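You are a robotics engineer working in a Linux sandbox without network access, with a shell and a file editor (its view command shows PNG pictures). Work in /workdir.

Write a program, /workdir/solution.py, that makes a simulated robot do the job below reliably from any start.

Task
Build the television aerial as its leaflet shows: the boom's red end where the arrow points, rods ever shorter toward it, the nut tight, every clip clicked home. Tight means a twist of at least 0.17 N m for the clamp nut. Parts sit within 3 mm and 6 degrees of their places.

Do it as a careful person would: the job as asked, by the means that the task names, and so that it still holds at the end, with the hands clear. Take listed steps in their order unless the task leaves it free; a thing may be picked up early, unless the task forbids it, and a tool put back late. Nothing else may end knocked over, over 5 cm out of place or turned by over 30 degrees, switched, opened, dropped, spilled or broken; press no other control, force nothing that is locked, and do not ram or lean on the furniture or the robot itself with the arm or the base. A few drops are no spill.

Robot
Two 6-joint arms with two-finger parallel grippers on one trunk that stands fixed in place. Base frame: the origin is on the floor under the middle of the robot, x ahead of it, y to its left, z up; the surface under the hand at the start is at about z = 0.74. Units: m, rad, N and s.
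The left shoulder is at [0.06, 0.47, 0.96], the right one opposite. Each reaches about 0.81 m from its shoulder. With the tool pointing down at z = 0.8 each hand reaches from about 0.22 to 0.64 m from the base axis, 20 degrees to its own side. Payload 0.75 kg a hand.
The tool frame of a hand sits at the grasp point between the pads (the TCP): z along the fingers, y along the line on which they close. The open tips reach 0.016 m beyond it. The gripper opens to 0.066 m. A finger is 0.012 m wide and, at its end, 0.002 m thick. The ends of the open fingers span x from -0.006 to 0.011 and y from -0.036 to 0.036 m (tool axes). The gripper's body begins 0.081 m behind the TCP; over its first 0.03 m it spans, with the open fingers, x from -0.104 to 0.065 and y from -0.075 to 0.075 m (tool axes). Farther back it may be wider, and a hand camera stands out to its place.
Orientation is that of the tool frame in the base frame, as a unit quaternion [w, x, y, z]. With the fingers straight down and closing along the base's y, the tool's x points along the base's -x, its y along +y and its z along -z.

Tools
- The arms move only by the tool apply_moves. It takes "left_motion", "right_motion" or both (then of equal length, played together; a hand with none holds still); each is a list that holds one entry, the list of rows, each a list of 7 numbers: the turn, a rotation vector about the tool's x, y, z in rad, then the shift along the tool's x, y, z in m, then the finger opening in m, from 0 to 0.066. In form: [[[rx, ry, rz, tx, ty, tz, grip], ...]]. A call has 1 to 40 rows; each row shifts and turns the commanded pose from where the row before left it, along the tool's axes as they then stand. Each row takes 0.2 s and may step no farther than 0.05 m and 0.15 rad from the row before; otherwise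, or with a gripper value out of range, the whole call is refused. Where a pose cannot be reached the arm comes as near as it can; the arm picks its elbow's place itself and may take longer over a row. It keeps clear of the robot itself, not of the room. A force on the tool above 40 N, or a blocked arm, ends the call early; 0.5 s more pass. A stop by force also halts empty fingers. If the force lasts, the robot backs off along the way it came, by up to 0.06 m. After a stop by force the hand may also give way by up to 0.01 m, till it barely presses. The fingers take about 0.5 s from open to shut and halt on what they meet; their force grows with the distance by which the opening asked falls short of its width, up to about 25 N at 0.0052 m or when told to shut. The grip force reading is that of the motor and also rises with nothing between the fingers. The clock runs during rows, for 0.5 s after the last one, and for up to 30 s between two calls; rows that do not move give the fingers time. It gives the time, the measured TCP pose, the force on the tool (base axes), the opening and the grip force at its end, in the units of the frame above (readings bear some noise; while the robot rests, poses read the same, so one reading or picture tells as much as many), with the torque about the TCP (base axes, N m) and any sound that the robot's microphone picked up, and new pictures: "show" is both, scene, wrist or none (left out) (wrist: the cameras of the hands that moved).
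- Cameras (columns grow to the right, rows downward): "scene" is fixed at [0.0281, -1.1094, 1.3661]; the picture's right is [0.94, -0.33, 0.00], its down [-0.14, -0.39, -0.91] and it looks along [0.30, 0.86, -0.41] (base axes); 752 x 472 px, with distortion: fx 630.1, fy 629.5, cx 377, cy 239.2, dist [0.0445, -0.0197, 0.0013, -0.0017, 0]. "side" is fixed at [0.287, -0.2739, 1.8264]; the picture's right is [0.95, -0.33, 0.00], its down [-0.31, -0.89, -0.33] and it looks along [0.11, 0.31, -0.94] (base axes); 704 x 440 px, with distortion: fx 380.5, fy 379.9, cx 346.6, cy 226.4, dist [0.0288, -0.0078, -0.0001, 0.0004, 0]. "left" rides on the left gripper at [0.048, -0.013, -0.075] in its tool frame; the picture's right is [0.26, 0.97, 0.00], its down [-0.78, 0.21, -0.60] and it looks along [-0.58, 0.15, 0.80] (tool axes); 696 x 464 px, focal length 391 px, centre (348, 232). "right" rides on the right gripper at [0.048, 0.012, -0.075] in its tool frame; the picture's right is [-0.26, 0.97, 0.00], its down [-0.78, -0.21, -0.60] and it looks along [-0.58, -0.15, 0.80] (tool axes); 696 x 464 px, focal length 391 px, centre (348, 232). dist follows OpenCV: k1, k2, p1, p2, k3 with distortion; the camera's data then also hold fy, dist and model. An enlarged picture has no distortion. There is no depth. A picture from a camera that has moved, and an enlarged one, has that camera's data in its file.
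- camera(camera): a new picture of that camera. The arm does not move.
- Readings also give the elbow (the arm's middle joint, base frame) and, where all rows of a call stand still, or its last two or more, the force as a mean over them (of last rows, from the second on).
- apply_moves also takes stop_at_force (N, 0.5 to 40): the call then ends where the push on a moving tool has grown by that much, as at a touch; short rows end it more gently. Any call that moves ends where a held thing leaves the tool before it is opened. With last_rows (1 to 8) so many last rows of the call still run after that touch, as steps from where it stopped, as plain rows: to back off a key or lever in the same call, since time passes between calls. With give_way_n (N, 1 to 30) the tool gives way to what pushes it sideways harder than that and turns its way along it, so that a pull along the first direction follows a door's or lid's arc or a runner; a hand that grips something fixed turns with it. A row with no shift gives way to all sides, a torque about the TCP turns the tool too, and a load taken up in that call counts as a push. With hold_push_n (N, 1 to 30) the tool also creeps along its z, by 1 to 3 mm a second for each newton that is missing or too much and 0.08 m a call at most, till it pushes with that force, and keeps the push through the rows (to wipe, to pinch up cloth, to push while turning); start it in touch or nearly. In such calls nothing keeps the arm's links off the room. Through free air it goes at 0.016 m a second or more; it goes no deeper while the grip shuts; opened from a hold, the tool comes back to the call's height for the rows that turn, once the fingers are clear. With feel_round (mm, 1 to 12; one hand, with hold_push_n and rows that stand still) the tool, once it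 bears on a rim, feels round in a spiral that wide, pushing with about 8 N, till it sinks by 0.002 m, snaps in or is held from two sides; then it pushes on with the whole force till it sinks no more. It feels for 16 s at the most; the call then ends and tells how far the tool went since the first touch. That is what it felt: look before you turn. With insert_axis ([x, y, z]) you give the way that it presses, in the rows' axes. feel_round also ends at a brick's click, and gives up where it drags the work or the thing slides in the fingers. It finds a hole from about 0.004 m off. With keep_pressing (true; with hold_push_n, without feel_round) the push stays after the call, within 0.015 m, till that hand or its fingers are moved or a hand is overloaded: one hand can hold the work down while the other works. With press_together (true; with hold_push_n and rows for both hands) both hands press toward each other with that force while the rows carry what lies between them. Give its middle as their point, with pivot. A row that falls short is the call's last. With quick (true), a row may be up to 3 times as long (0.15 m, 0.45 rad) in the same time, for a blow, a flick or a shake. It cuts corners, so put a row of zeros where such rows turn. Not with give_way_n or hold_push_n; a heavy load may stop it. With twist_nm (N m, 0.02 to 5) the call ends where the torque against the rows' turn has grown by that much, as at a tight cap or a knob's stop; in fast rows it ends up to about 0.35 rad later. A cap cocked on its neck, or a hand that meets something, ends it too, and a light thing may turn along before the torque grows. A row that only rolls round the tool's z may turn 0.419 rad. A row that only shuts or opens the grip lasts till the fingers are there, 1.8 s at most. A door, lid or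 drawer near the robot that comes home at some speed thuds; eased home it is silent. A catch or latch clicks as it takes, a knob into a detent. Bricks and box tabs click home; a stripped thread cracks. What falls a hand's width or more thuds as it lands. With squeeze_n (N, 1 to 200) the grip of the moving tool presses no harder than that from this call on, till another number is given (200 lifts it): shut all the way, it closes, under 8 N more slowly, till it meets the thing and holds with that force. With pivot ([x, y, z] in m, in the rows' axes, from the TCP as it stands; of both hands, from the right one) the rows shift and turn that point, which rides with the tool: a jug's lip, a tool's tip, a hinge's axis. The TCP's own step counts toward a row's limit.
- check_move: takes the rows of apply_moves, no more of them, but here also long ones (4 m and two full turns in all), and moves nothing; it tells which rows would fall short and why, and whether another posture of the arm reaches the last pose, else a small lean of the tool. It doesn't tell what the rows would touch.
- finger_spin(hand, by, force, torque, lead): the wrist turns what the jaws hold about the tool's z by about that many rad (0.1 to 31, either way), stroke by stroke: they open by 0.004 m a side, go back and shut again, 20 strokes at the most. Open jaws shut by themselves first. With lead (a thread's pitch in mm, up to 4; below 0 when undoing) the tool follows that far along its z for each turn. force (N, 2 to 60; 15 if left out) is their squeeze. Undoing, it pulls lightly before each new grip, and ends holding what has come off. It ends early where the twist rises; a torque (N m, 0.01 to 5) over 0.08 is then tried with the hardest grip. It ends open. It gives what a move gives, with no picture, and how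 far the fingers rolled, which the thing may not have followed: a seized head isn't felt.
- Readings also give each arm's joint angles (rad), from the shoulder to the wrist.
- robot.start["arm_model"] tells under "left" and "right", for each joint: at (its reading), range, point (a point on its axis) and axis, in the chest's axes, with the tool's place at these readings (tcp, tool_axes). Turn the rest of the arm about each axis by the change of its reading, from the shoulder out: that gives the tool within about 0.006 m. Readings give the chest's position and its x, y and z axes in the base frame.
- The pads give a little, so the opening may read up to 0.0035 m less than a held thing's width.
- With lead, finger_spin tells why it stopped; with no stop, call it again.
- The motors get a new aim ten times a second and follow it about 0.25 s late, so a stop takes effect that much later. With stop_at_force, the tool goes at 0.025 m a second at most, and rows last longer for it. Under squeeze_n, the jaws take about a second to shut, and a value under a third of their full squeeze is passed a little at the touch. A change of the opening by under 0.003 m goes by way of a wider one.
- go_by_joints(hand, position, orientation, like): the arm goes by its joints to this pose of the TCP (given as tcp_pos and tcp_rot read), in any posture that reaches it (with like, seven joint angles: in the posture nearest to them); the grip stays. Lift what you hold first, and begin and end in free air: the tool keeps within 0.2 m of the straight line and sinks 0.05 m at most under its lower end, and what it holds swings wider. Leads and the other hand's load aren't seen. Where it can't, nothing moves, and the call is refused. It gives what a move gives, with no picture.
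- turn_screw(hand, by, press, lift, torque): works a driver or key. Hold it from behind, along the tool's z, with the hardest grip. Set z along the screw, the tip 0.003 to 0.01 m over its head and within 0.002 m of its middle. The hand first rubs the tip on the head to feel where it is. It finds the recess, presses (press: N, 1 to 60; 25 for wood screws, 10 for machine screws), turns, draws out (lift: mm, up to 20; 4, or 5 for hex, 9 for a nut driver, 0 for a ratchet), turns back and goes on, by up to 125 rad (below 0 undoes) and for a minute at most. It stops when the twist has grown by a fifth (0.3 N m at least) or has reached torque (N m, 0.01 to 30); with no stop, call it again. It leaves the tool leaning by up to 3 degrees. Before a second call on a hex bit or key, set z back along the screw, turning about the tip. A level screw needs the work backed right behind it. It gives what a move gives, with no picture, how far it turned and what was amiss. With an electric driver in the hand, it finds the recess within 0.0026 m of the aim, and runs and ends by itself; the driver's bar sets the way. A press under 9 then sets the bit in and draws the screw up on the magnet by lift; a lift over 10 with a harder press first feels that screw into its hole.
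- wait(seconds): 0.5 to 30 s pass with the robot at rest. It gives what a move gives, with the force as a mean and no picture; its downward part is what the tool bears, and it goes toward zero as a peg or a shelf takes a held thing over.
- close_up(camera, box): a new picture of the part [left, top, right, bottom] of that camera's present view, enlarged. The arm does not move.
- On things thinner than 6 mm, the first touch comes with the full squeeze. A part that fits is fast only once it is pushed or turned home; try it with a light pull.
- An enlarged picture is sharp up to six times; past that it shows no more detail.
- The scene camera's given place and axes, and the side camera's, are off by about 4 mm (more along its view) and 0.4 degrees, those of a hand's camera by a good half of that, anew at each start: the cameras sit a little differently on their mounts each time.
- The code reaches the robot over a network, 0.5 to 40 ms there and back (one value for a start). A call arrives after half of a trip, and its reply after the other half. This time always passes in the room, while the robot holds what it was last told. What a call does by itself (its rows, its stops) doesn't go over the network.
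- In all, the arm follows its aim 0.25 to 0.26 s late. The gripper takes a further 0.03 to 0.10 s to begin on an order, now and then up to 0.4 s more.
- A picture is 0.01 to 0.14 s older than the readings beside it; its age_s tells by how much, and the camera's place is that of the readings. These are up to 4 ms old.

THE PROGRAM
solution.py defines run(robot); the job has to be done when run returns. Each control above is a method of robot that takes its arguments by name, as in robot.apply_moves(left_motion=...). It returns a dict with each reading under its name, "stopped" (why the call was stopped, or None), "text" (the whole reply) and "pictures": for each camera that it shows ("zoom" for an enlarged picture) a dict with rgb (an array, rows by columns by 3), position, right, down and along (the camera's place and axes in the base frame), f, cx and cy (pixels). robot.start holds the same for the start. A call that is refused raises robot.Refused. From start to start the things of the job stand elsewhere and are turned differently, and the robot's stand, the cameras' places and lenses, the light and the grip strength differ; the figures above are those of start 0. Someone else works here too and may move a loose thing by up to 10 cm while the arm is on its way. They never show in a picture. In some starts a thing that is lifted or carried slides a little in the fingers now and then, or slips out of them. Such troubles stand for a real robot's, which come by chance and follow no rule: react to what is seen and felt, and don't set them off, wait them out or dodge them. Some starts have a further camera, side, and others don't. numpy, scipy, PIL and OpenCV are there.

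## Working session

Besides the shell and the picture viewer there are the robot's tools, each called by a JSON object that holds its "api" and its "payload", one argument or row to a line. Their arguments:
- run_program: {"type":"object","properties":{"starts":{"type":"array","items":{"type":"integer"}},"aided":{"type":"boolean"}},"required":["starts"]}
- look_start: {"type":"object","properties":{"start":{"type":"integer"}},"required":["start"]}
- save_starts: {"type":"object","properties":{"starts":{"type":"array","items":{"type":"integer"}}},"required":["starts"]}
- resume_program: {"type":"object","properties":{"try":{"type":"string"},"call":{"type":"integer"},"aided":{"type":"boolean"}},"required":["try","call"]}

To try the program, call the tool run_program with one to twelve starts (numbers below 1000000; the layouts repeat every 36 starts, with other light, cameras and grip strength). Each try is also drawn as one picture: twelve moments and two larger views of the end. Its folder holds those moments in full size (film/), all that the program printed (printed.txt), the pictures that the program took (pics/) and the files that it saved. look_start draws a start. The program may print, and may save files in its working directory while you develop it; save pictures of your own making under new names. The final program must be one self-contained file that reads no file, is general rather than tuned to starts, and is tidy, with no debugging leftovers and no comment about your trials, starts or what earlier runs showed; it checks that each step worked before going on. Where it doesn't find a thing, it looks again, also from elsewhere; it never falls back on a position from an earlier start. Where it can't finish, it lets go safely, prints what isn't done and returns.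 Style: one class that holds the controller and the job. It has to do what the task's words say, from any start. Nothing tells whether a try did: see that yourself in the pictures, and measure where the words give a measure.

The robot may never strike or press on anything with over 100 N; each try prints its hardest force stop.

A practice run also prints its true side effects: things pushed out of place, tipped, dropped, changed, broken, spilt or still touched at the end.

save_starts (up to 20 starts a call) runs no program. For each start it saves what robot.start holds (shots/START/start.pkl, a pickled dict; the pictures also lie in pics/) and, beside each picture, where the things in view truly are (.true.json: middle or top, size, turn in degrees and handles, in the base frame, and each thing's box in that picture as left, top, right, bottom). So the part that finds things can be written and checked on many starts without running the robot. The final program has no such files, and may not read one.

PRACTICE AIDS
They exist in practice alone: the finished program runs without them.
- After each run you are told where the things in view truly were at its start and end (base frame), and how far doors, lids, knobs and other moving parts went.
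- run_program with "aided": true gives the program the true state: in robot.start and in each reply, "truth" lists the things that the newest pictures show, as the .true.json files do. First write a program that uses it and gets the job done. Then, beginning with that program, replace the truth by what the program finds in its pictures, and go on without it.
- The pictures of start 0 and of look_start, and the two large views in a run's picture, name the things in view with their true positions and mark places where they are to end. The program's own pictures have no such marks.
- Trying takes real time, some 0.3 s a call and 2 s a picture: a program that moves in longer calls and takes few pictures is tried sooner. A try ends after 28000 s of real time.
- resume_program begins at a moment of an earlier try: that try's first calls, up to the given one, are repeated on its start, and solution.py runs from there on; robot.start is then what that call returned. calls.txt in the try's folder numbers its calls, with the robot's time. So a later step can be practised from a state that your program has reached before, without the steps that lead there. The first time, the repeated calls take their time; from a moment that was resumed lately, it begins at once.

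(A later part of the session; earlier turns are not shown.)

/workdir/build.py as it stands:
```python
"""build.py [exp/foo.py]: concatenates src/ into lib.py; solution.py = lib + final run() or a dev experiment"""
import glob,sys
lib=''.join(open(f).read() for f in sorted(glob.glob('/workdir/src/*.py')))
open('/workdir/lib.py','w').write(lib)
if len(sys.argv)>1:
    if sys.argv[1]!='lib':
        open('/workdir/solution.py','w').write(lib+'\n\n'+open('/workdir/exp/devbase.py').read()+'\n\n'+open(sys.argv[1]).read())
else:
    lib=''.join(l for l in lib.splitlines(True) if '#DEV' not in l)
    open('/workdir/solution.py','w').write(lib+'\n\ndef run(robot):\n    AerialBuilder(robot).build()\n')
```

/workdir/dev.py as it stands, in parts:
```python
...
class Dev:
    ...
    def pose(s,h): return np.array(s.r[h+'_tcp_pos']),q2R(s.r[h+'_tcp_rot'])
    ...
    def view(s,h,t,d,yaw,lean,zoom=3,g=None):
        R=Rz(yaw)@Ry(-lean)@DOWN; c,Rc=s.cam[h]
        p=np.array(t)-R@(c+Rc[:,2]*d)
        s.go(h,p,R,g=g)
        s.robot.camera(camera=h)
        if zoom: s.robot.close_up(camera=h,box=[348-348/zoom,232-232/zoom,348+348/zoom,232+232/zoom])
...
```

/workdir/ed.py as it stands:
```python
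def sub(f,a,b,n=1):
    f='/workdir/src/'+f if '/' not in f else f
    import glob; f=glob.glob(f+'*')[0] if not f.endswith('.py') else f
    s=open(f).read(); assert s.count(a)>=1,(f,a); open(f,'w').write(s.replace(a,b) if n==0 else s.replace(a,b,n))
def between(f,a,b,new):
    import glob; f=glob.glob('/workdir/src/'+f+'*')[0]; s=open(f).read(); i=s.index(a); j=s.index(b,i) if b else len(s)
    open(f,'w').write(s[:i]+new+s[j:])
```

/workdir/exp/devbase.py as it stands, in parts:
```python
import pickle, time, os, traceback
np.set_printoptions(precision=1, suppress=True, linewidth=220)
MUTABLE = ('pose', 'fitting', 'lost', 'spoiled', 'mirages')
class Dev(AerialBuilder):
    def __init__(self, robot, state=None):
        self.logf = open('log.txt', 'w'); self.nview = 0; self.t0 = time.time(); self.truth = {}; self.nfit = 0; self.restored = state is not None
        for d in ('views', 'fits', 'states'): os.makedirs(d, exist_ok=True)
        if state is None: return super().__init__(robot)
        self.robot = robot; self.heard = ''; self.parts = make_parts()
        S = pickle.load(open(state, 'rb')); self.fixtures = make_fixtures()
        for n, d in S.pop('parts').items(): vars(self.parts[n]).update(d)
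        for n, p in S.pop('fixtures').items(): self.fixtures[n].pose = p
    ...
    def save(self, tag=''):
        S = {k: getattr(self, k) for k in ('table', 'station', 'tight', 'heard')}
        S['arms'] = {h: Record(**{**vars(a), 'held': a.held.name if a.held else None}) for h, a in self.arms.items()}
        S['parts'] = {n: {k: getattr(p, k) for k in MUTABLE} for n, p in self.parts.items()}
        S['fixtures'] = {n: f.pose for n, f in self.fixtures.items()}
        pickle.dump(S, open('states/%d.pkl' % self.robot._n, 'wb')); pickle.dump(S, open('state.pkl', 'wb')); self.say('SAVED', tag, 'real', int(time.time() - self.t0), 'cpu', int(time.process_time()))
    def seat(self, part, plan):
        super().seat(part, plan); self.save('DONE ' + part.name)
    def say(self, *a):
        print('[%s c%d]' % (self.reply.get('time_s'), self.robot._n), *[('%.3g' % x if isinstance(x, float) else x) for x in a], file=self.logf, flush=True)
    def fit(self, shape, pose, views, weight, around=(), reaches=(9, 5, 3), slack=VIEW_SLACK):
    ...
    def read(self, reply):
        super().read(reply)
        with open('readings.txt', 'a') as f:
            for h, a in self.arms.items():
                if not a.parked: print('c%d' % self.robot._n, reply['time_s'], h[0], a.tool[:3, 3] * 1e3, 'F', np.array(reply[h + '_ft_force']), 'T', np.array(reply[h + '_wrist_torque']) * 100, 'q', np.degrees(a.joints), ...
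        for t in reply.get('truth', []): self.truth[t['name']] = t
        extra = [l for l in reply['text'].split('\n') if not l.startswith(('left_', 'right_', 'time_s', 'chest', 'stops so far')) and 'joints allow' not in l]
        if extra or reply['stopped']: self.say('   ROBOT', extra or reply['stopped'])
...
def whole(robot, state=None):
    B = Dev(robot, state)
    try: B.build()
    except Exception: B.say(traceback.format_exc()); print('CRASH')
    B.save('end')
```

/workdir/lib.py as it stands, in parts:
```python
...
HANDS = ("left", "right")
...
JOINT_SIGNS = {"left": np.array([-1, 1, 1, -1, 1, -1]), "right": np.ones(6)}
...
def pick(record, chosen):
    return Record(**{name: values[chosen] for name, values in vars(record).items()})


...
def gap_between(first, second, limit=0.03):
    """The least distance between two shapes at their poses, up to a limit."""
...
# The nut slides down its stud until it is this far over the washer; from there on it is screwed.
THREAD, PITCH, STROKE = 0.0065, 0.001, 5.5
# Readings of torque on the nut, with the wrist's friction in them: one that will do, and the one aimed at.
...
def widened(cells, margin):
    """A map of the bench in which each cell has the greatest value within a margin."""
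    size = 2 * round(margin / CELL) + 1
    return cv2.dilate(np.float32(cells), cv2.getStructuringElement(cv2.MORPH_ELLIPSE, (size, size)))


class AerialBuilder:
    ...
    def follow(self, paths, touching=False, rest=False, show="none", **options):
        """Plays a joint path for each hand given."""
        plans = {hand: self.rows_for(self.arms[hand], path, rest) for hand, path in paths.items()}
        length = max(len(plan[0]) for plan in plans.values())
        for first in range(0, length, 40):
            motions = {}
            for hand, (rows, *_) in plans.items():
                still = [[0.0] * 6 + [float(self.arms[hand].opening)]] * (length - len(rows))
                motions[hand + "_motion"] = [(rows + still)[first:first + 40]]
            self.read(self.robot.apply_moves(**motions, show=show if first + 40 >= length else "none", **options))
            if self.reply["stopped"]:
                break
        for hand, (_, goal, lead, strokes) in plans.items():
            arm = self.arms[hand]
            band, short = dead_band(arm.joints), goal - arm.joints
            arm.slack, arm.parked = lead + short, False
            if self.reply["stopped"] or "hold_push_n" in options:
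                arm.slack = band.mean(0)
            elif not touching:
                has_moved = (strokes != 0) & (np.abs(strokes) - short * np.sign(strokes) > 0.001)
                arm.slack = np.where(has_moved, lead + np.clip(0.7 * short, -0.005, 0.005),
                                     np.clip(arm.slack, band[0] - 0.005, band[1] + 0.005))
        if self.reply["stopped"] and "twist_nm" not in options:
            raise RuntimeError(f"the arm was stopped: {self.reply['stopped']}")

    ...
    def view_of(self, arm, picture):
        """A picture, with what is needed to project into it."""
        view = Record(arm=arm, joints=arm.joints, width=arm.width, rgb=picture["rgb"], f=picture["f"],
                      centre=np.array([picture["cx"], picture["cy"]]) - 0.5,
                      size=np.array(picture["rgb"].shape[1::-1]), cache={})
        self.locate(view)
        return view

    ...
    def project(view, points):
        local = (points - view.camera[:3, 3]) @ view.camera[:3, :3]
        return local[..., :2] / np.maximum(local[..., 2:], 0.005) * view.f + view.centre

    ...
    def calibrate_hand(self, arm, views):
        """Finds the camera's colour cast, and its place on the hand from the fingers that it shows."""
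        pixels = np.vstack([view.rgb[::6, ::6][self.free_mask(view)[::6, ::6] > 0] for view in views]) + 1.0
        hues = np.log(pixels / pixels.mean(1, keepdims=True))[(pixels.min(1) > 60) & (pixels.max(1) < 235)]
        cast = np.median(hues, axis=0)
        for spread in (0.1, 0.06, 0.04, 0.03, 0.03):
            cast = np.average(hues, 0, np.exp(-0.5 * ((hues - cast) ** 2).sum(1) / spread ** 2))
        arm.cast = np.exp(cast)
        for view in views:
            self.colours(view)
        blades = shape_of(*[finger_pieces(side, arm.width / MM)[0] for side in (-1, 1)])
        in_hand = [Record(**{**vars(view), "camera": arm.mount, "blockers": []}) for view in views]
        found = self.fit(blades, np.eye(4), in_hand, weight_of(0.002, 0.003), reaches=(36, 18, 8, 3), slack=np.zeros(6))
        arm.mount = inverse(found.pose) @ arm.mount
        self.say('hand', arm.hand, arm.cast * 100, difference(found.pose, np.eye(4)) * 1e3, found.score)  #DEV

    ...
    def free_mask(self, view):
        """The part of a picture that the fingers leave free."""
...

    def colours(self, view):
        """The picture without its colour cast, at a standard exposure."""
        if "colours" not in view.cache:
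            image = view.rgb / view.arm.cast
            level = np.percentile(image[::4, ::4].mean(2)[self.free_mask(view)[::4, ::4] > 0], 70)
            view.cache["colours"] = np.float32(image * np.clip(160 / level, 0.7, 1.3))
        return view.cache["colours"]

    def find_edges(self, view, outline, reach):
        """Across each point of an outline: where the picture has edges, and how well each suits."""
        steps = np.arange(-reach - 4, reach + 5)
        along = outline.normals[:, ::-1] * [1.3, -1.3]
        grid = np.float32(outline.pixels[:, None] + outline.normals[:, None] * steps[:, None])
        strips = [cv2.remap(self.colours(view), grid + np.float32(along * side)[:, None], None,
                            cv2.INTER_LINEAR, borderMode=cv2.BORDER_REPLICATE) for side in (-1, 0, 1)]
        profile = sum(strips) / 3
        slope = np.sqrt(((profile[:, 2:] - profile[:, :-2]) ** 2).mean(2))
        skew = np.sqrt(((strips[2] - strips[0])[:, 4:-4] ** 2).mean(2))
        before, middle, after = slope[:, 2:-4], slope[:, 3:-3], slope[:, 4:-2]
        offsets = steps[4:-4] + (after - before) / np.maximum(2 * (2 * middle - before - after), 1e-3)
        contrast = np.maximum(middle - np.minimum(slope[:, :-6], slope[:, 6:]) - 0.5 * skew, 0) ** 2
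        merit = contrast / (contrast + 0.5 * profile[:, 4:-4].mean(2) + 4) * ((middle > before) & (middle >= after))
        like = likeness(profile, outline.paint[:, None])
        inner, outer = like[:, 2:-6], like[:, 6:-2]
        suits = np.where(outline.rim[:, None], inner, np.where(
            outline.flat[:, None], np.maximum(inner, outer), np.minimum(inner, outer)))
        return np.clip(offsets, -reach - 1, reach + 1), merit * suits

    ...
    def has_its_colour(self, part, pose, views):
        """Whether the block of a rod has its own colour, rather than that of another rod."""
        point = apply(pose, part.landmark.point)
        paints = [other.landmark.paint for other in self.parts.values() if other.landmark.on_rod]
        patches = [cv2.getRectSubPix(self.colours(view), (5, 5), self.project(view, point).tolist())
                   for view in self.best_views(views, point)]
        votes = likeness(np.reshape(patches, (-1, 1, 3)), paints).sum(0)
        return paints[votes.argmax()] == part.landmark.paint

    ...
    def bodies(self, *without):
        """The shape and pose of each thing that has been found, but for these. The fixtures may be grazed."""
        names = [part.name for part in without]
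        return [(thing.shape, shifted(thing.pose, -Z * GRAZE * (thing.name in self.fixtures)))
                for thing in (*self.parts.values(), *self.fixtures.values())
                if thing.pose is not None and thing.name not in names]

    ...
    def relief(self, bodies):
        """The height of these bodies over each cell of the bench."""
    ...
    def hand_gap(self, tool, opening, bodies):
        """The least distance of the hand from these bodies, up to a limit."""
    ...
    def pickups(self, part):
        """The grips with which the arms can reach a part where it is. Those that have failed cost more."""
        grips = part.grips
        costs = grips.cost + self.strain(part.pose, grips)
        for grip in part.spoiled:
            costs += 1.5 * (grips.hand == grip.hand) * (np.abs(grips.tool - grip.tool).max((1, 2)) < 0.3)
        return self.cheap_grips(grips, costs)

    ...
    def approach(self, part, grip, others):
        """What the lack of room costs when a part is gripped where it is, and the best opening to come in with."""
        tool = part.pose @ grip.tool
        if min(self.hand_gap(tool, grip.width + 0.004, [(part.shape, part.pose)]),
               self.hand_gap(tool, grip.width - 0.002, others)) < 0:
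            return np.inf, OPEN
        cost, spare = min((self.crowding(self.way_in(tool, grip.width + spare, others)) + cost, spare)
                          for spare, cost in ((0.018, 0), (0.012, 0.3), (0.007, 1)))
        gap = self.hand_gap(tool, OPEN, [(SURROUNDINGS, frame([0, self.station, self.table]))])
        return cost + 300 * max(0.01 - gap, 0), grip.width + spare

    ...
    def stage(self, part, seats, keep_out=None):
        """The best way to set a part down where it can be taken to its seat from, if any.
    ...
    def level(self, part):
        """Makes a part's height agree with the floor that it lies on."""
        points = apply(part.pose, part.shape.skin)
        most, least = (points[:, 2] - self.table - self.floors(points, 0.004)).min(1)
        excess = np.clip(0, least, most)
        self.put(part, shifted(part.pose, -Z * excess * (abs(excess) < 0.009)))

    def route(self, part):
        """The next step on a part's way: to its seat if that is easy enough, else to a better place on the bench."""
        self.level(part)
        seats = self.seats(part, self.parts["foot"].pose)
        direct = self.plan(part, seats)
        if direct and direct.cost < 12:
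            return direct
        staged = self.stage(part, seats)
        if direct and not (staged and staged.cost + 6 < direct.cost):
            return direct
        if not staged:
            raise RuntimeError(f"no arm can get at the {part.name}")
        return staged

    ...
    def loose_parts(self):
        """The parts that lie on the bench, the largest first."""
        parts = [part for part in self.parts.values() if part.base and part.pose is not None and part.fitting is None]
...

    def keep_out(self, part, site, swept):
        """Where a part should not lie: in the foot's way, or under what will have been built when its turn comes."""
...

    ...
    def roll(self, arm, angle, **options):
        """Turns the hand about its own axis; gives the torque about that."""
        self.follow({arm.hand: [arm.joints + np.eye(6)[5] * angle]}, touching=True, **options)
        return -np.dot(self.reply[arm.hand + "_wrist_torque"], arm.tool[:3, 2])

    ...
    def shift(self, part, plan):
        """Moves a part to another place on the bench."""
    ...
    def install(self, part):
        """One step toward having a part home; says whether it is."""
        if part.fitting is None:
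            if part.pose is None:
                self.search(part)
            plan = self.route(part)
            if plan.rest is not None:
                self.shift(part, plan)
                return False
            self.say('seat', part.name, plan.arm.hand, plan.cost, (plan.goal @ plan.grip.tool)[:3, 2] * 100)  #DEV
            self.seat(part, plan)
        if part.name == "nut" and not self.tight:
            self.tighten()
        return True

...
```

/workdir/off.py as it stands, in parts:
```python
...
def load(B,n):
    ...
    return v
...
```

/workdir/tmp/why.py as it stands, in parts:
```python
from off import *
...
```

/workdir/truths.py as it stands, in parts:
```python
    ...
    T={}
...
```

```bash
cd /workdir && export OMP_NUM_THREADS=1 && grep -n "colours(" src/*.py | cut -c1-170 && cat > tmp/e.py <<'E'
from ed import *
between('55','    def colours(self, view):','    def find_edges',
'''    def gain(self, view):
        """The factors that rid a picture of its colour cast and bring it to a standard exposure."""
        if "gain" not in view.cache:
            pixels = view.rgb[::4, ::4][self.free_mask(view)[::4, ::4] > 0] / view.arm.cast
            view.cache["gain"] = np.float32(np.clip(160 / np.percentile(pixels.mean(1), 70), 0.7, 1.3) / view.arm.cast)
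        return view.cache["gain"]

    def colours(self, view):
        return view.rgb * self.gain(view)

''')
sub('55','''        strips = [cv2.remap(self.colours(view), grid + np.float32(along * side)[:, None], None,
                            cv2.INTER_LINEAR, borderMode=cv2.BORDER_REPLICATE) for side in (-1, 0, 1)]''',
'''        strips = [cv2.remap(view.rgb, grid + np.float32(along * side)[:, None], None, cv2.INTER_LINEAR,
                            borderMode=cv2.BORDER_REPLICATE) * self.gain(view) for side in (-1, 0, 1)]''')
sub('57','cv2.getRectSubPix(self.colours(view), (5, 5), self.project(view, point).tolist())','cv2.getRectSubPix(view.rgb, (5, 5), self.project(view, point).tolist()) * self.gain(view)')
sub('50','            self.colours(view)\n','            self.gain(view)\n')
sub('50','rgb=picture["rgb"], f=picture["f"],\n','f=picture["f"],\n                      rgb=np.ascontiguousarray(picture["rgb"], np.uint8),\n')
sub('40',' or "hold_push_n" in options','')
sub('60','''        if min(self.hand_gap(tool, grip.width + 0.004, [(part.shape, part.pose)]),
               self.hand_gap(tool, grip.width - 0.002, others)) < 0:''','''        if min(self.hand_gap(tool, grip.width + 0.004, [(part.shape, part.pose)]),
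               self.hand_gap(tool, grip.width - 0.002, others) + 0.001) < 0:''')
sub('70','''        self.follow({arm.hand: [arm.joints + np.eye(6)[5] * angle]}, touching=True, **options)
''','''        path = np.linspace(arm.joints, arm.joints + np.eye(6)[5] * angle, int(angle / 0.145) + 2)
        self.follow({arm.hand: path[1:]}, touching=True, **options)
''')
sub('10','0.0065, 0.001, 5.5','0.0065, 0.001, 5.4')
E
python3 tmp/e.py && python3 build.py lib && python3 why.py 034_start0 112 washer && cat tfind.py | head -30
```

```text
src/50_survey.py:95:            self.colours(view)
src/55_fit.py:54:    def colours(self, view):
src/55_fit.py:67:        strips = [cv2.remap(self.colours(view), grid + np.float32(along * side)[:, None], None,
src/57_find.py:12:            layers = np.dstack([self.colours(view), cv2.blur(self.edges(view).max(0), (3, 3))])
src/57_find.py:55:            image = cv2.GaussianBlur(self.colours(view), None, 0.7)
src/57_find.py:68:            like = cv2.dilate(likeness(self.colours(view), paint), np.ones((3, 3)))
src/57_find.py:166:        patches = [cv2.getRectSubPix(self.colours(view), (5, 5), self.project(view, point).tolist())
washer [ 341.84 -278.71  755.95] 0.0006159791959419792 table 0.7402233139093022 pickups 209 [0. 0. 0.]
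   (inf, np.float64(0.019)) self 2.151748797114427 closed -0.023655571373001893 [('boom', np.float64(-2.3)), ('bracket', np.float64(2.4)), ('pink mat', np.float64(0.5))]
   (inf, 0.066) self 2.151748797114569 closed -4.134028504361068 [('bracket', np.float64(-4.7)), ('pink mat', np.float64(2.9))]
   (inf, np.float64(0.019)) self 2.1439910691102337 closed -0.023652798857035084 [('boom', np.float64(-2.3)), ('pink mat', np.float64(-2.0))]
   (inf, 0.066) self 2.1439910691102453 closed -1.0770750342812847 [('bracket', np.float64(-5.3))]
   (inf, np.float64(0.019)) self 2.151748797114458 closed -0.023638339324935642 [('boom', np.float64(2.6)), ('pink mat', np.float64(-2.0))]
   (inf, np.float64(0.019)) self 2.151748797114446 closed -0.02363118590587368 [('bracket', np.float64(-3.7))]
   seat min 0.11781974771651531
from off import *
from truths import truth
NAMES={'foot':'aerial foot','boom':'aerial boom','knob':'gain knob','nut':'clamp nut','dipole':'folded dipole','balun':'balun board','cover':'dipole cover','bracket':'reflector bracket'}
def mid(p): return apply(p.pose,p.shape.centre)
def survey_of(s):
    r=f'runs/033_start{s}'; r=r if os.path.isdir(r) else f'runs/018_start{s}'
    B=Off.__new__(Off); B.run=r; B.parts=make_parts(); B.fixtures=make_fixtures(); B.arms=pickle.load(open(r+'/state.pkl','rb'))['arms']; B.table=TABLE; B.station=0.
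    V=[load(B,n) for n in range(len(glob.glob(r+'/views/*.png')))]; return B,V
def test(s):
    B,V=survey_of(s); T=truth(s); out=[]; t0=time.time(); F={}
    B.note=lambda what,p,f,st: F.__setitem__(p.name,f)
    sc=B.scene_of(V); assert B.find_bench(sc); B.find_parts(sc); off=mid(B.parts['foot'])-T['aerial foot']['centre']
    for n,p in B.parts.items():
        tr=T.get(NAMES.get(n,n))
        if p.pose is None: out.append(n+' MISSING'); continue
        err=np.linalg.norm(mid(p)-off-tr['centre'])*1e3 if tr else -1; dt=np.degrees(tilt(p.pose))-tr['tilt'] if tr else 0
        if err>12 or abs(dt)>5 or F[n].score<p.landmark.score*1.15 or (not tr and tilt(p.pose)>.1): out.append(f"{n}: err {err:.1f} tilt {np.degrees(tilt(p.pose)):.0f}({dt:+.0f}) score {F[n].score:.2f};")
    print(s,'t %.0f'%(time.time()-t0),' '.join(out),flush=True)
    pic=np.uint8(np.clip(sc.plans[0].picture,0,255))[...,::-1].copy(); pic=cv2.resize(pic,None,fx=2,fy=2)
    for sh,po in B.bodies():
        for c in (apply(po,sh.skin)[::3,:2]-BENCH[0,0,:2])/CELL*2: cv2.circle(pic,(int(c[1]+1),int(c[0]+1)),0,(255,0,255))
    cv2.imwrite(f'tmp/plan{s}.png',pic[::-1,::-1]); pickle.dump((B.table,{n:p.pose for n,p in {**B.parts,**B.fixtures}.items()}),open(f'tmp/found{s}.pkl','wb'))
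    return B,V
if __name__=='__main__':
    for s in sys.argv[1:]: test(int(s))
```

```bash
cd /workdir && export OMP_NUM_THREADS=1 && cat >> why.py <<'E'
    k=B.parts[sys.argv[3]]; g=B.pickups(k); oth=B.bodies(k)
    if len(sys.argv)>4:
        c=[(i,B.approach(k,pick(g,i),oth)[0]+g.cost[i]) for i in range(len(g.cost))]; print('finite',[(i,round(x,1)) for i,x in c if x<99][:30])
    p=B.route(k); p=p[1] if isinstance(p,tuple) else p; print('route',p.cost,p.arm.hand,p.rest is None,(k.pose@p.grip.tool)[:3,:3],p.opening)
E
python3 why.py 034_start0 112 washer 1 | tail -5; /usr/bin/time -f %MKB python3 tfind.py 2 9
```

```text
   seat min 0.11781974771651531
finite [(50, np.float64(3.6)), (126, np.float64(4.1)), (160, np.float64(5.3)), (161, np.float64(3.5)), (172, np.float64(3.9)), (184, np.float64(5.0)), (186, np.float64(4.2)), (205, np.float64(6.3))]
route 5.799652558012362 right True [[-0.97 -0.01 -0.26]
 [-0.01  1.   -0.  ]
 [ 0.26 -0.   -0.97]] 0.019bash: /usr/bin/time: No such file or directory
```

```bash
cd /workdir && export OMP_NUM_THREADS=1 && cat > tmp/e.py <<'E'
from ed import *
between('60','    def route(self, part):',None,
'''    def make_room(self, part):
        """A loose part that hems this one in, and the plan that moves it away."""
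        site, around = self.parts["foot"].pose, widened(self.relief([(part.shape, part.pose)]), 0.05)
        gaps = {other.name: gap_between((part.shape, part.pose), (other.shape, other.pose), 0.05)
                for other in self.loose_parts() if other is not part}
        for other in (self.parts[name] for name in sorted(gaps, key=gaps.get) if gaps[name] < 0.05):
            self.level(other)
            plan = self.stage(other, self.seats(other, site), self.keep_out(other, site, around))
            if plan:
                return other, plan
        part.lost = True
        raise RuntimeError(f"no arm can get at the {part.name}")

    def route(self, part):
        """The next step toward a part's seat, as the part to move and its plan.

        It goes straight there if that is easy enough, else to a better place on the bench."""
        self.level(part)
        seats = self.seats(part, self.parts["foot"].pose)
        direct = self.plan(part, seats)
        if direct and direct.cost < 12:
            return part, direct
        staged = self.stage(part, seats)
        if direct and not (staged and staged.cost + 6 < direct.cost):
            return part, direct
        return (part, staged) if staged else self.make_room(part)
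''')
sub('80','''            plan = self.route(part)
            if plan.rest is not None:
                self.shift(part, plan)
''','''            mover, plan = self.route(part)
            if plan.rest is not None:
                self.shift(mover, plan)
''')
f='/workdir/exp/devbase.py'
sub(f,'''    def say(self, *a):
''','''    troubles = 0
    def say(self, *a):
        self.say0(*a)
        if a[0] == 'TROUBLE': self.troubles += 1
        if a[0] == 'SAVED' and a[1] != 'end' and (self.troubles >= MAXT or time.time() - self.t0 > MAXREAL): raise Enough()
    def say0(self, *a):
''')
sub(f,'class Dev(','MAXT, MAXREAL = 5, 2700\nclass Enough(Exception): pass\nclass Dev(')
sub(f,"    except Exception: B.say(","    except Enough: print('ABORT')\n    except Exception: B.say(")
sub(f,"B.save('end')","B.save('end'); print('troubles', B.troubles)")
sub(f,"'cpu', int(time.process_time()))","'cpu', int(time.process_time()), 'MB', resource.getrusage(0).ru_maxrss // 1024)")
sub(f,"import pickle, time,","import resource, pickle, time,")
E
python3 tmp/e.py; sed -i 's/plan=B.route(\(.*\))$/plan=B.route(\1)/' tplan.py; grep -n "route" tplan.py; cat > exp/res.py <<'E'
import glob
def run(robot):
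    """resumes from the saved state whose tool position agrees with the robot's"""
    def miss(f):
        S = pickle.load(open(f, 'rb'))
        return sum(np.abs(np.delete(robot.start[h + '_joint angles'], 2) * JOINT_SIGNS[h] - S['arms'][h].joints).sum() for h in HANDS)
    whole(robot, min(open('/workdir/tmp/resume.txt').read().split(), key=miss))
E
echo /workdir/runs/034_start13/states/133.pkl /workdir/runs/034_start17/states/153.pkl /workdir/runs/034_start0/states/112.pkl > tmp/resume.txt; python3 build.py exp/res.py; python3 tfind.py 2 9
```

```text
22:                p=B.route(part)
2 t 23 
9 t 22 
```

```bash
cd /workdir && sed -i 's/p=B.route(part)/mv,p=B.route(part)/' tplan.py && sed -n 15,35p tplan.py
```

```text
            st=B.foot_step()
            if not st: break
            part,p=st; out.append(d(part,p)); B.put(part,p.goal if p.rest is None else p.rest)
        out.append('| %.0fs |'%(time.time()-t0))
        for part in list(B.parts.values())[1:]:
            if part.pose is None: out.append(part.name+' MISSING'); continue
            for i in range(5):
                mv,p=B.route(part)
                if p.rest is not None or p.cost>8 or verbose: out.append(d(part,p))
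                if p.rest is None: part.fitting=inverse(B.parts[part.base].pose)@p.goal; B.put(part,p.goal); break
                B.put(part,p.rest)
            else: out.append('LOOP'); break
    except RuntimeError as e: out.append('ERR '+str(e))
    print(s,'%.0fs'%(time.time()-t0),' '.join(out),flush=True); return B
if __name__=='__main__':
    for s in sys.argv[1:]: dry(int(s),len(sys.argv)==2)
```

{"api": "resume_program", "payload": {
  "try": "034_start13",
  "call": 132
}}

```text
start 13: the program ran to its end; ended at 1194 s after 568 calls; force stops 0; side effects: none; picture: runs/035_start13/film.png
truly, at the start (base frame, m): aerial foot middle [0.546, 0.005, 0.784], turned 136.0 degrees; aerial boom middle [0.33, -0.043, 0.763], turned -90.0 degrees; washer middle [0.335, -0.378, 0.757], turned -90.0 degrees; balun board middle [0.288, -0.339, 0.754], turned 178.0 degrees; clamp nut middle [0.397, -0.247, 0.748], turned 99.0 degrees; gain knob middle [0.612, -0.499, 0.748], turned -167.0 degrees; brown director middle [0.569, 0.157, 0.75], turned -95.0 degrees; red director middle [0.4, 0.298, 0.758], turned 0.0 degrees; orange director middle [0.565, 0.36, 0.758], turned 61.0 degrees; yellow director middle [0.32, 0.298, 0.758], turned 0.0 degrees; green director middle [0.48, 0.298, 0.758], turned 0.0 degrees; blue director middle [0.709, 0.211, 0.75], turned -76.0 degrees; purple director middle [0.364, 0.235, 0.758], turned -8.0 degrees; grey director middle [0.44, 0.298, 0.758], turned 0.0 degrees; folded dipole middle [0.524, -0.35, 0.758], turned 175.0 degrees; dipole cover middle [0.325, -0.496, 0.75], turned -176.0 degrees
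truly, at the end (base frame, m): aerial foot middle [0.426, -0.103, 0.784], turned 89.0 degrees; aerial boom middle [0.427, -0.1, 0.807], turned 89.0 degrees; balun board middle [0.424, -0.241, 0.827], turned -91.0 degrees; clamp nut middle [0.426, -0.103, 0.824], turned -45.0 degrees; gain knob middle [0.466, -0.103, 0.773], turned -137.0 degrees; brown director middle [0.425, -0.195, 0.817], turned -90.0 degrees; red director middle [0.426, -0.15, 0.818], turned 89.0 degrees; orange director middle [0.427, -0.061, 0.817], turned -91.0 degrees; yellow director middle [0.427, -0.028, 0.818], turned -91.0 degrees; green director middle [0.428, 0.005, 0.817], turned 90.0 degrees; blue director middle [0.429, 0.038, 0.817], turned -91.0 degrees; purple director middle [0.429, 0.071, 0.817], turned -91.0 degrees; grey director middle [0.429, 0.104, 0.817], turned -91.0 degrees; folded dipole middle [0.425, -0.241, 0.816], turned 89.0 degrees; dipole cover middle [0.425, -0.241, 0.83], turned -91.0 degrees; reflector bracket middle [0.424, -0.298, 0.842], turned 89.0 degrees
The aerial is built.
troubles 1
```

View /workdir/runs/035_start13/film.png

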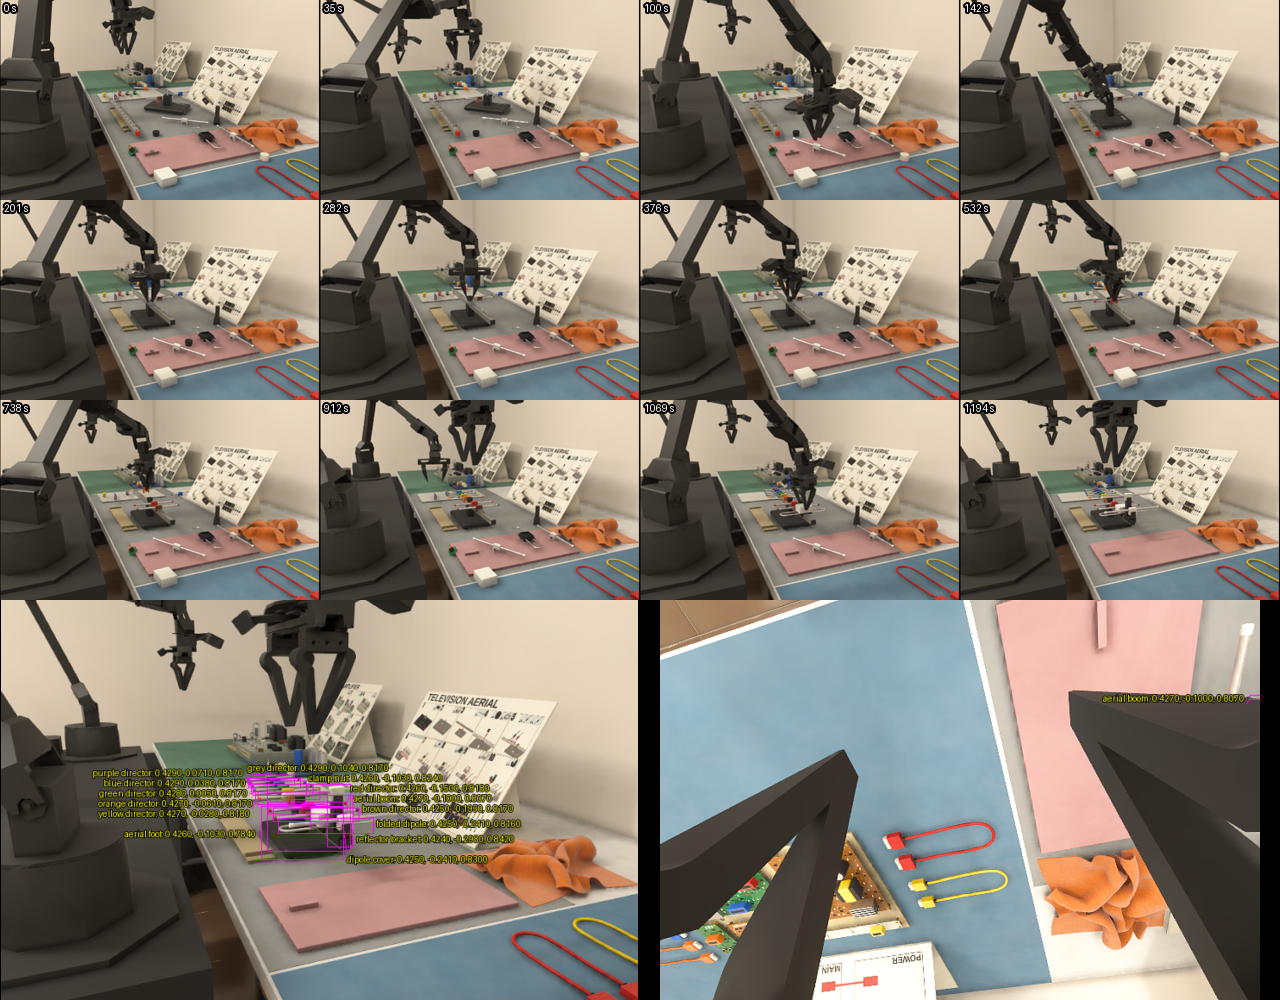

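```bash
cd /workdir; grep "stroke\|torques\|TROUBLE\|SAVED\|ROBOT\|check\|seat \|shift\|poor" runs/035_start13/log.txt | cut -c1-170
```

```text
[281.0 c6] stroke 5.39 0.0797 False 20.7
[307.2 c14] stroke 5.39 0.0615 False 20.9
[333.7 c22] stroke 5.39 0.089 False 20.5
[364.7 c32] stroke 5.39 0.0883 False 19.3
[390.6 c40] stroke 5.39 0.0509 False 19.3
[422.6 c50] stroke 5.39 -0.00679 False 19.4
[448.9 c59] stroke 5.37 0.279 True 19.4
[467.7 c70] torques [18.2 17.2 15.3 20.3 33.8]
[472.3 c74]  f9 check nut v [8] 0.49 of 101 [-0.1  0.  -0.2  0.7 -0.7 -0.1]
[472.3 c74] shift red director left 1.44 [332.8  11.1 748. ] -180
[505.6 c89] SAVED  real 335 cpu 3 MB 174
[505.6 c89] seat red director right 0.845 [   0.5    0.  -100. ]
[541.7 c114]    ROBOT ['heard: snap']
[543.2 c116]    ROBOT ['heard: pop']
[546.4 c119]  f37 check red director v [26] 0.55 of 155 [-0.1  0.2  0.  -8.2 -7.6 -3. ]
[546.4 c119] SAVED DONE red director real 386 cpu 4 MB 174
[546.4 c119] shift brown director left 2.08 [332.9 -13.9 748. ] 0.351
[585.1 c135] SAVED  real 423 cpu 5 MB 175
[585.1 c135] seat brown director right 0.667 [   0.3    0.4 -100. ]
[613.7 c155]    ROBOT ['heard: snap']
[618.9 c160]  f61 check brown director v [42] 0.64 of 152 [-0.3 -0.4 -0.7 -5.8  9.1  4.3]
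[618.9 c160] SAVED DONE brown director real 469 cpu 7 MB 175
[618.9 c160] shift orange director left 1.81 [332.6  36.1 748. ] 0.351
[643.3 c173] SAVED  real 495 cpu 7 MB 184
[643.3 c173] seat orange director right 1.46 [ 12.5   0.6 -99.2]
[702.9 c231] TROUBLE the orange director does not go home
[702.9 c231] SAVED  real 591 cpu 12 MB 184
[720.2 c238] seat orange director right 1.61 [ 13.4  -0.4 -99.1]
[767.9 c283]    ROBOT ['heard: snap']
[773.5 c288]  f167 check orange director v [101] 0.65 of 151 [ 0.1 -0.1  0.3  2.4 -0.4 -6.9]
[773.5 c288] SAVED DONE orange director real 678 cpu 16 MB 184
[773.5 c288] seat yellow director left 5.24 [ 37.9  -0.3 -92.5]
[799.2 c305]    ROBOT ['heard: snap']
[800.8 c307]    ROBOT ['heard: pop']
[804.5 c310]  f184 check yellow director v [111] 0.72 of 153 [-0.1 -0.3  0.  -8.2  6.8  3.9]
[804.5 c310] SAVED DONE yellow director real 719 cpu 17 MB 184
[804.5 c310] seat green director left 2.89 [ 26.2  -0.2 -96.5]
[838.2 c328]    ROBOT ['heard: snap']
[843.5 c333]  f201 check green director v [121] 0.70 of 139 [  0.   -0.4  -0.8 -20.5  -1.7   6.1]
[843.5 c333] SAVED DONE green director real 767 cpu 19 MB 184
[843.5 c333] shift blue director left 16.2 [531.  312.3 748. ] 30.4
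[872.9 c347] SAVED  real 802 cpu 20 MB 193
[872.9 c347] seat blue director left 1.54 [ 13.7   0.4 -99.1]
[903.2 c366]    ROBOT ['heard: snap']
[908.0 c371]  f223 check blue director v [136] 0.56 of 131 [-0.2  0.8 -2.2  9.3 10.7 -1.6]
[908.0 c371] SAVED DONE blue director real 849 cpu 21 MB 193
[908.0 c371] seat purple director left 0.914 [   0.5    0.3 -100. ]
[926.2 c383]    ROBOT ['heard: snap']
[931.8 c388]  f236 check purple director v [144] 0.59 of 145 [  0.1   0.3  -1.   -8.1 -13.    0.3]
[931.8 c388] SAVED DONE purple director real 880 cpu 23 MB 193
[931.8 c388] seat grey director left 0.673 [   0.5   -0.  -100. ]
[950.5 c400]    ROBOT ['heard: snap']
[956.1 c405]  f249 check grey director v [152] 0.58 of 141 [-0.1 -0.1 -0.6  8.1  5.1 -7. ]
[956.1 c405] SAVED DONE grey director real 907 cpu 24 MB 193
[956.1 c405] seat dipole right 0.0562 [   0.7   -0.4 -100. ]
[984.9 c424]    ROBOT ['heard: snap']
[989.7 c429]  f268 check dipole v [163] 0.62 of 592 [ 0.2 -0.   0.4  0.8 -7.2 -2.4]
[989.7 c429] SAVED DONE dipole real 947 cpu 25 MB 193
[989.7 c429] seat balun right 3.21 [  0.3 -37.4 -92.7]
[1023.9 c448]  f282 poor hold balun v [172] 0.28 of 273 [0.]
[1030.8 c454]  f288 check balun v [174] 0.31 of 203 [-0.3  0.5  0.4  1.  -6.9 -7. ]
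[1030.8 c454] SAVED DONE balun real 1001 cpu 28 MB 193
[1030.8 c454] seat cover right 0.19 [   0.7    0.8 -100. ]
[1069.0 c487]    ROBOT ['heard: snap']
[1074.1 c492]  f321 check cover v [192] 0.86 of 153 [ -0.1  -0.2  -0.5 -10.8   1.5   0.1]
[1074.1 c492] SAVED DONE cover real 1081 cpu 33 MB 193
[1074.1 c492] shift bracket right 6.02 [ 510.1 -362.8  748. ] -120
[1097.7 c504] SAVED  real 1114 cpu 34 MB 193
[1097.7 c504] seat bracket right 0.124 [  -0.8    0.9 -100. ]
[1125.6 c516]    ROBOT ['heard: snap']
[1132.4 c523]  f341 check bracket v [206] 0.70 of 309 [ 0.  -0.1 -0.5 -0.4  2.8  0.4]
[1132.4 c523] SAVED DONE bracket real 1166 cpu 37 MB 212
[1132.4 c523] seat low reflector right 2.61 [   0.2    0.3 -100. ]
[1155.3 c539]    ROBOT ['heard: snap']
[1160.8 c544]  f358 check low reflector v [216] 0.62 of 156 [-0.1  0.3 -0.3  2.   4.1  0.4]
[1160.8 c544] SAVED DONE low reflector real 1209 cpu 39 MB 212
[1160.8 c544] seat high reflector right 0.921 [   0.1    0.7 -100. ]
[1185.0 c562]    ROBOT ['heard: snap']
[1190.1 c567]  f377 check high reflector v [227] 0.72 of 154 [0.  0.3 0.  1.8 2.1 2.1]
[1190.1 c567] SAVED DONE high reflector real 1263 cpu 43 MB 212
[1193.9 c569] SAVED end real 1266 cpu 43 MB 212
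```

```bash
cd /workdir && sed -n '/seat red director/,/DONE red/p' runs/035_start13/log.txt | grep -v " f[0-9]* \(track\|hold\)" | cut -c1-150; grep "^c1\(0[5-9]\|1[0-9]\) " runs/035_start13/readings.txt | cut -c1-170; sed -n '/seat yellow director/,/DONE yellow/p' runs/035_start13/log.txt | grep -v " f[0-9]* \(track\|hold\)" | cut -c1-150;  grep "^c\(29[89]\|30[0-9]\) " runs/035_start13/readings.txt | cut -c1-170
```

```text
[505.6 c89] seat red director right 0.845 [   0.5    0.  -100. ]
[516.3 c93]    settle [ 1.4 -0.4  0.9  0.1 -1.5 -4.3]
[517.8 c94]    settle [ 1.3 -0.3  1.7 -0.5  0.9 -5.4]
[519.4 c95]    settle [ 2.3 -0.2  1.4 -1.1 -4.9 -4.6]
[520.5 c96] gripped red director 10.8 12 32.3
[520.5 c96]    off [-0.4  1.9 -1.4 -2.6 -1.6  5.4]
[530.6 c99] sight red director [ 2.1  1.  33.2 -7.  -0.7  6.7]
[531.9 c101] sight red director [ 1.6 -0.4 15.4 -6.9  0.2 11.8]
[532.8 c103] sight red director [ 0.4  0.5 12.3  4.1 -1.3  0.5]
[534.7 c105] sight red director [ 1.1 -0.3  6.8 -2.6 -5.9  2.8]
[535.8 c107] sight red director [-1.5  1.5 10.5  1.4  4.8  4. ]
[536.6 c109] sight red director [-0.9  0.9 12.1  0.7  3.3  0.6]
[538.7 c111] sight red director [-0.4 -0.3  2.4  1.4  4.1 -0.9]
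[540.2 c113] sight red director [-0.3 -0.2  1.   2.3  2.6 -0.2]
[541.7 c114]    ROBOT ['heard: snap']
[541.7 c115] sight red director [-1.   0.1  0.1  2.2  4.9  1.1]
[543.2 c116]    ROBOT ['heard: pop']
[546.4 c119]  f37 check red director v [26] 0.55 of 155 [-0.1  0.2  0.  -8.2 -7.6 -3. ]
[546.4 c119] SAVED DONE red director real 386 cpu 4 MB 174
c106 535.8 r [ 425.  -150.   841.4] F [-0.9 -1.7 -7.8] T [ 25. -25.  -1.] q [  39.8   33.7   82.9    3.4   64.9 -135.4] w 10.8 33
c108 536.6 r [ 425.6 -149.7  842.9] F [-0.5  0.3 -7.3] T [  6. -15.   5.] q [  39.8   33.6   82.7    3.4   65.1 -135.2] w 10.8 33
c110 538.7 r [ 426.6 -148.9  833. ] F [-1.8 -0.8  5.8] T [-21.  33.   0.] q [  39.8   34.8   82.7    3.4   64.  -135.2] w 10.8 33
c112 540.2 r [ 426.9 -148.9  831.9] F [1.8 1.  8. ] T [-31.  28.   1.] q [  39.7   34.9   82.7    3.5   63.8 -135.3] w 10.8 33
c114 541.7 r [ 426.5 -149.4  830.8] F [-6.  -5.7  8.4] T [16.  6. -8.] q [  39.8   35.    82.8    3.2   63.8 -135.2] w 10.8 33
c116 543.2 r [ 426.4 -149.2  831.7] F [-8.  -5.4 -2.2] T [ 16. -31.   0.] q [  39.8   35.    82.5    3.3   64.2 -135.2] w 10.8 33
c117 544.1 r [ 426.9 -149.5  832. ] F [-5.7 -6.1 -3. ] T [ 18. -14.  -5.] q [  39.8   35.    82.5    3.1   64.2 -135.2] w 18.7 0
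c118 545.5 r [ 427.1 -148.8  861.2] F [-1.8 -1.8 -7.4] T [ 21. -33.  -4.] q [  39.9   32.7   80.5    3.    68.7 -135.1] w 18.7 0
c119 546.4 r [ 426.6 -147.4  899.7] F [-1.7 -1.9 -7.9] T [ 21. -24.   0.] q [  40.1   30.    77.3    3.    74.4 -135.1] w 66.1 0
[773.5 c288] seat yellow director left 5.24 [ 37.9  -0.3 -92.5]
[784.3 c292]    settle [ 0.6  0.4  1.1  0.  -1.4  3.8]
[785.6 c293] gripped yellow director 10.8 12 33
[785.6 c293]    off [ 0.8  0.5 -0.9  0.1 -0.1 -4. ]
[791.1 c296] sight yellow director [ 1.6 -0.7 32.  -1.8 -4.6  0.2]
[792.4 c298] sight yellow director [ 0.4 -0.9 13.1  1.9 -2.9 -2.6]
[794.6 c300] sight yellow director [-0.8 -0.2  1.7  1.8 -2.7 -2.9]
[796.1 c302] sight yellow director [ -0.6  -0.3   1.2  -6.7 -10.7   6. ]
[797.7 c304] sight yellow director [ -0.3  -0.1   1.   -5.4 -12.3   5.1]
[799.2 c305]    ROBOT ['heard: snap']
[799.2 c306] sight yellow director [ -0.2  -0.    1.1  -1.6 -15.5   5.9]
[800.8 c307]    ROBOT ['heard: pop']
[804.5 c310]  f184 check yellow director v [111] 0.72 of 153 [-0.1 -0.3  0.  -8.2  6.8  3.9]
[804.5 c310] SAVED DONE yellow director real 719 cpu 17 MB 184
c299 794.6 l [422.3 -25.6 831.1] F [-4.3  7.6  4.9] T [13. 10.  6.] q [-59.9  55.1  47.9  20.1  67.  112.3] w 10.8 33
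c301 796.1 l [422.1 -25.8 830.9] F [-8.9 18.2  5.6] T [-11. -21. -11.] q [-59.8  55.1  47.8  19.6  67.  112. ] w 10.8 33
c303 797.7 l [422.1 -26.  830.7] F [1.6 2.6 8.6] T [  2. -26.  -8.] q [-59.8  55.1  47.8  19.5  66.9 112. ] w 10.8 33
c305 799.2 l [422.  -25.7 830.4] F [ 2.4  2.8 11. ] T [  0. -41.  -8.] q [-59.7  55.1  47.8  19.2  66.9 112.1] w 10.8 32
c307 800.8 l [421.9 -25.8 830.7] F [ 10.7 -17.9   3.4] T [ 3. 14.  3.] q [-59.7  54.9  48.2  19.2  66.6 111.9] w 10.8 33
c308 801.7 l [422.  -25.6 830.9] F [ 12.6 -22.    3.1] T [22. 19. 15.] q [-59.7  54.6  48.8  19.4  66.  111.9] w 19.1 1
c309 803.0 l [408.9 -25.3 855.8] F [ 13.5 -21.9  -3.6] T [-19. -16. -10.] q [-60.9  51.3  50.3  19.4  68.4 111.6] w 18.7 0
```

```bash
cd /workdir && sed -n '/seat orange director/,/DONE orange/p' runs/035_start13/log.txt | grep -v " f[0-9]* \(track\|hold\)" | cut -c1-150
```

```text
[643.3 c173] seat orange director right 1.46 [ 12.5   0.6 -99.2]
[653.9 c177]    settle [-1.  -0.1  1.2  0.4  1.6  4.7]
[655.0 c178] gripped orange director 10.8 12 33.1
[655.0 c178]    off [-0.5 -0.5 -0.9 -1.  -2.4 -7.2]
[665.2 c181] sight orange director [ -0.6  -1.2  33.7 -12.6  30.9  -9.2]
[666.5 c183] sight orange director [ 0.7 -1.2 12.7 -1.1 -3.3  0.8]
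[668.6 c185] sight orange director [ -0.5   0.2   5.5  -1.8 -11.3   2.8]
[669.7 c187] sight orange director [-1.9  1.  12.1  8.8  3.4  0.7]
[670.8 c189] sight orange director [ 0.6 -1.9 10.8 -3.8  3.3 -3.7]
[671.9 c191] sight orange director [ 1.  -0.9 12.1  0.7  4.3 -6.9]
[674.1 c193] sight orange director [-3.2  3.   9.  11.9  3.9  3.8]
[675.2 c195] sight orange director [-1.2  0.5 14.9  3.5 10.6  2.1]
[677.7 c197] sight orange director [-1.3  0.5  7.5  1.2  6.5 -1.1]
[678.8 c199] sight orange director [ 0.5 -1.  11.2 -2.9  1.  -0. ]
[680.9 c201] sight orange director [ 0.3 -0.2  2.4  1.7 -6.2  2.7]
[682.2 c203] sight orange director [ 0.3 -0.2  1.2  1.7 -8.5  2.9]
[683.6 c205] sight orange director [ 0.1 -0.3  1.   0.4 -5.6 -1.7]
[685.1 c207] sight orange director [ 0.  -0.2  1.   0.8 -5.6 -1.4]
[686.4 c209] sight orange director [ 0.5 -0.6 12.1 -4.1  2.5 -7.4]
[688.5 c211] sight orange director [-0.4  0.3  4.4 -3.3 -2.5  0.8]
[689.8 c213] sight orange director [ 1.7 -0.6 10.3 -4.5 -8.1  0.3]
[691.0 c215] sight orange director [-1.6 -0.7 14.6 -5.  11.4 -5.4]
[692.1 c217] sight orange director [-0.6  1.8 15.3  3.8  3.1  3.4]
[693.0 c219] sight orange director [-0.1  0.6 14.2  1.  -0.1  2.5]
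[695.1 c221] sight orange director [-1.8  0.8  7.7  3.7  0.9  7. ]
[696.2 c223] sight orange director [ 0.7 -1.7 11.1 -4.4 -3.  -1.5]
[697.4 c225] sight orange director [-0.1 -0.1 13.3  2.3  3.7 -2.6]
[699.7 c227] sight orange director [-1.3  1.   8.   2.  -0.9  4.3]
[700.8 c229] sight orange director [ 0.6 -0.3 12.4 -0.7  2.8 -1.9]
[702.9 c231] sight orange director [-1.8  1.4  8.2  6.5  5.8  2.1]
[702.9 c231] TROUBLE the orange director does not go home
[702.9 c231] SAVED  real 591 cpu 12 MB 184
[720.2 c238] seat orange director right 1.61 [ 13.4  -0.4 -99.1]
[729.6 c241]    settle [-0.4  0.5 -1.6  1.   2.6  1. ]
[731.1 c242]    settle [-0.4  1.2  0.6  6.4  1.6  0. ]
[732.5 c243] gripped orange director 10.8 12 33.4
[732.5 c243]    off [-0.5  0.2 -0.3  0.  -2.4  2.2]
[738.0 c246] sight orange director [-1.1 -0.1 35.5 -3.2  3.6 11.1]
[739.3 c248] sight orange director [ 0.1  0.7 15.9 -2.2 17.4  6.2]
[741.6 c250] sight orange director [-0.1  0.9  5.  -4.4 13.9  5.6]
[743.0 c252] sight orange director [ 1.6 -0.8 10.3 -6.  -0.6 -4.7]
[743.9 c254] sight orange director [ -0.9  -0.4  13.7   8.9 -17.1  -8.9]
[746.2 c256] sight orange director [-3.4  0.7  6.6  6.2  5.6  5.7]
[747.3 c258] sight orange director [  2.3  -1.4   8.6 -12.3  13.8   9.7]
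[748.5 c260] sight orange director [ -0.8  -0.5  15.8   8.4 -13.1  -7.9]
[751.0 c262] sight orange director [-1.9  0.8  6.  -2.4 22.2  4.4]
[752.1 c264] sight orange director [ 0.5  1.5 11.9  7.4  1.1 -3.8]
[753.0 c266] sight orange director [-1.8 -0.8 15.7  6.1 -9.1 -6. ]
[754.2 c268] sight orange director [-1.2  0.8 13.2 -4.7 19.   9.3]
[756.5 c270] sight orange director [-0.   0.9  5.1 -1.1  7.6  4.9]
[757.9 c272] sight orange director [  0.5   0.3  12.1   1.6 -17.9  -2.4]
[760.0 c274] sight orange director [-1.9  0.7  6.4 -2.9  2.8  4.4]
[761.1 c276] sight orange director [-0.   1.7 13.2  1.5 11.5  2. ]
[762.4 c278] sight orange director [  0.    0.6  16.2   4.7 -17.5  -6.9]
[764.9 c280] sight orange director [ 0.2  0.1  2.3 -3.6 12.5  0.7]
[766.4 c282] sight orange director [ 0.3  0.3  0.3 -5.4 24.8  4.4]
[767.9 c283]    ROBOT ['heard: snap']
[767.9 c284] sight orange director [ 0.7  0.5 -0.7 -7.  26.5  4.4]
[773.5 c288]  f167 check orange director v [101] 0.65 of 151 [ 0.1 -0.1  0.3  2.4 -0.4 -6.9]
[773.5 c288] SAVED DONE orange director real 678 cpu 16 MB 184
```

```bash
cd /workdir && cat runs/*/log.txt | grep -o "heard[^']*" | sort | uniq -c; awk '/seat /{n=$4" "$5; k=0} /sight/{s=$0; sub(/.*sight [a-z ]*/,"",s); a[++k]=s} /snap/{print n, "n",k, a[k-2], a[k-1], a[k]}' runs/035_start13/log.txt | cut -c1-200; cat runs/035_start13/printed.txt | tail
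```

```text
      2 heard: pop
     19 heard: snap
      1 heard=
red director n 8 [-0.9  0.9 12.1  0.7  3.3  0.6] [-0.4 -0.3  2.4  1.4  4.1 -0.9] [-0.3 -0.2  1.   2.3  2.6 -0.2]
brown director n 6 [-0.2  0.7 10.7  1.3  4.2  2.1] [ 0.  -0.8  1.5  3.4 -2.3  3.7] [-0.6 -1.  -0.5  1.3  2.2  3.3]
orange director n 19 [  0.    0.6  16.2   4.7 -17.5  -6.9] [ 0.2  0.1  2.3 -3.6 12.5  0.7] [ 0.3  0.3  0.3 -5.4 24.8  4.4]
yellow director n 5 [-0.8 -0.2  1.7  1.8 -2.7 -2.9] [ -0.6  -0.3   1.2  -6.7 -10.7   6. ] [ -0.3  -0.1   1.   -5.4 -12.3   5.1]
green director n 5 [ 0.8 -1.6 -0.4 -1.8 -1.1 -0.4] [ 0.1 -1.9 -3.  -4.9 -5.1  3.4] [ -0.1  -2.   -3.9 -10.3 -13.7   5.2]
blue director n 5 [-2.2 -0.1  5.7 -4.8  4.2  0.1] [ 0.5  0.7  9.1 -0.4 -0.8  0.8] [-0.5 -0.1  1.9  1.6  2.1  0.4]
purple director n 3 [-1.1 -0.4 33.6 -6.4  4.4  4.2] [ -1.7  -0.7  14.9 -14.7   9.1  -4.5] [ 0.5  1.3 11.7  8.3 -3.5 -1.5]
grey director n 3 [ 1.1  0.6 33.6  9.4 -9.   1.2] [ 0.4 -0.  14.4  6.3  1.3 -6.3] [ 0.4  0.2  1.5  2.  -8.8 -3.7]
dipole right n 6 [ 1.9 -0.3  7.2 -3.1 -3.7 -3.6] [-1.   0.1 11.7  3.1 -3.1 -5.4] [ 0.2 -0.2  2.1  1.6 -2.9 -5. ]
cover right n 13 [-0.1 -1.5 14.3  2.9  2.4  3.9] [ 0.5 -0.3  2.9  2.4 -4.   4.6] [ 0.1  0.3  0.6  3.  -3.6 -4.7]
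bracket right n 3 [  1.5  -0.6  34.    6.4 -19.9   5.2] [-1.2 -0.  14.5  2.4  6.9 -2.6] [ -1.6   1.1   4.8   0.8  16.  -11.3]
low reflector n 5 [ 1.7 -0.3  5.9 -2.4  0.7  3.2] [-0.2  1.5 10.9  6.4 -4.8 -2.1] [ 0.6 -0.4  1.8  3.  -4.1  2.6]
high reflector n 6 [ 0.3 -0.3  3.4 -8.1 -4.1 -0.1] [-0.6 -0.3  0.6 -6.6  1.2  2.7] [-0.8 -0.1  0.1 -7.9  3.8  2.8]
The aerial is built.
troubles 1
```

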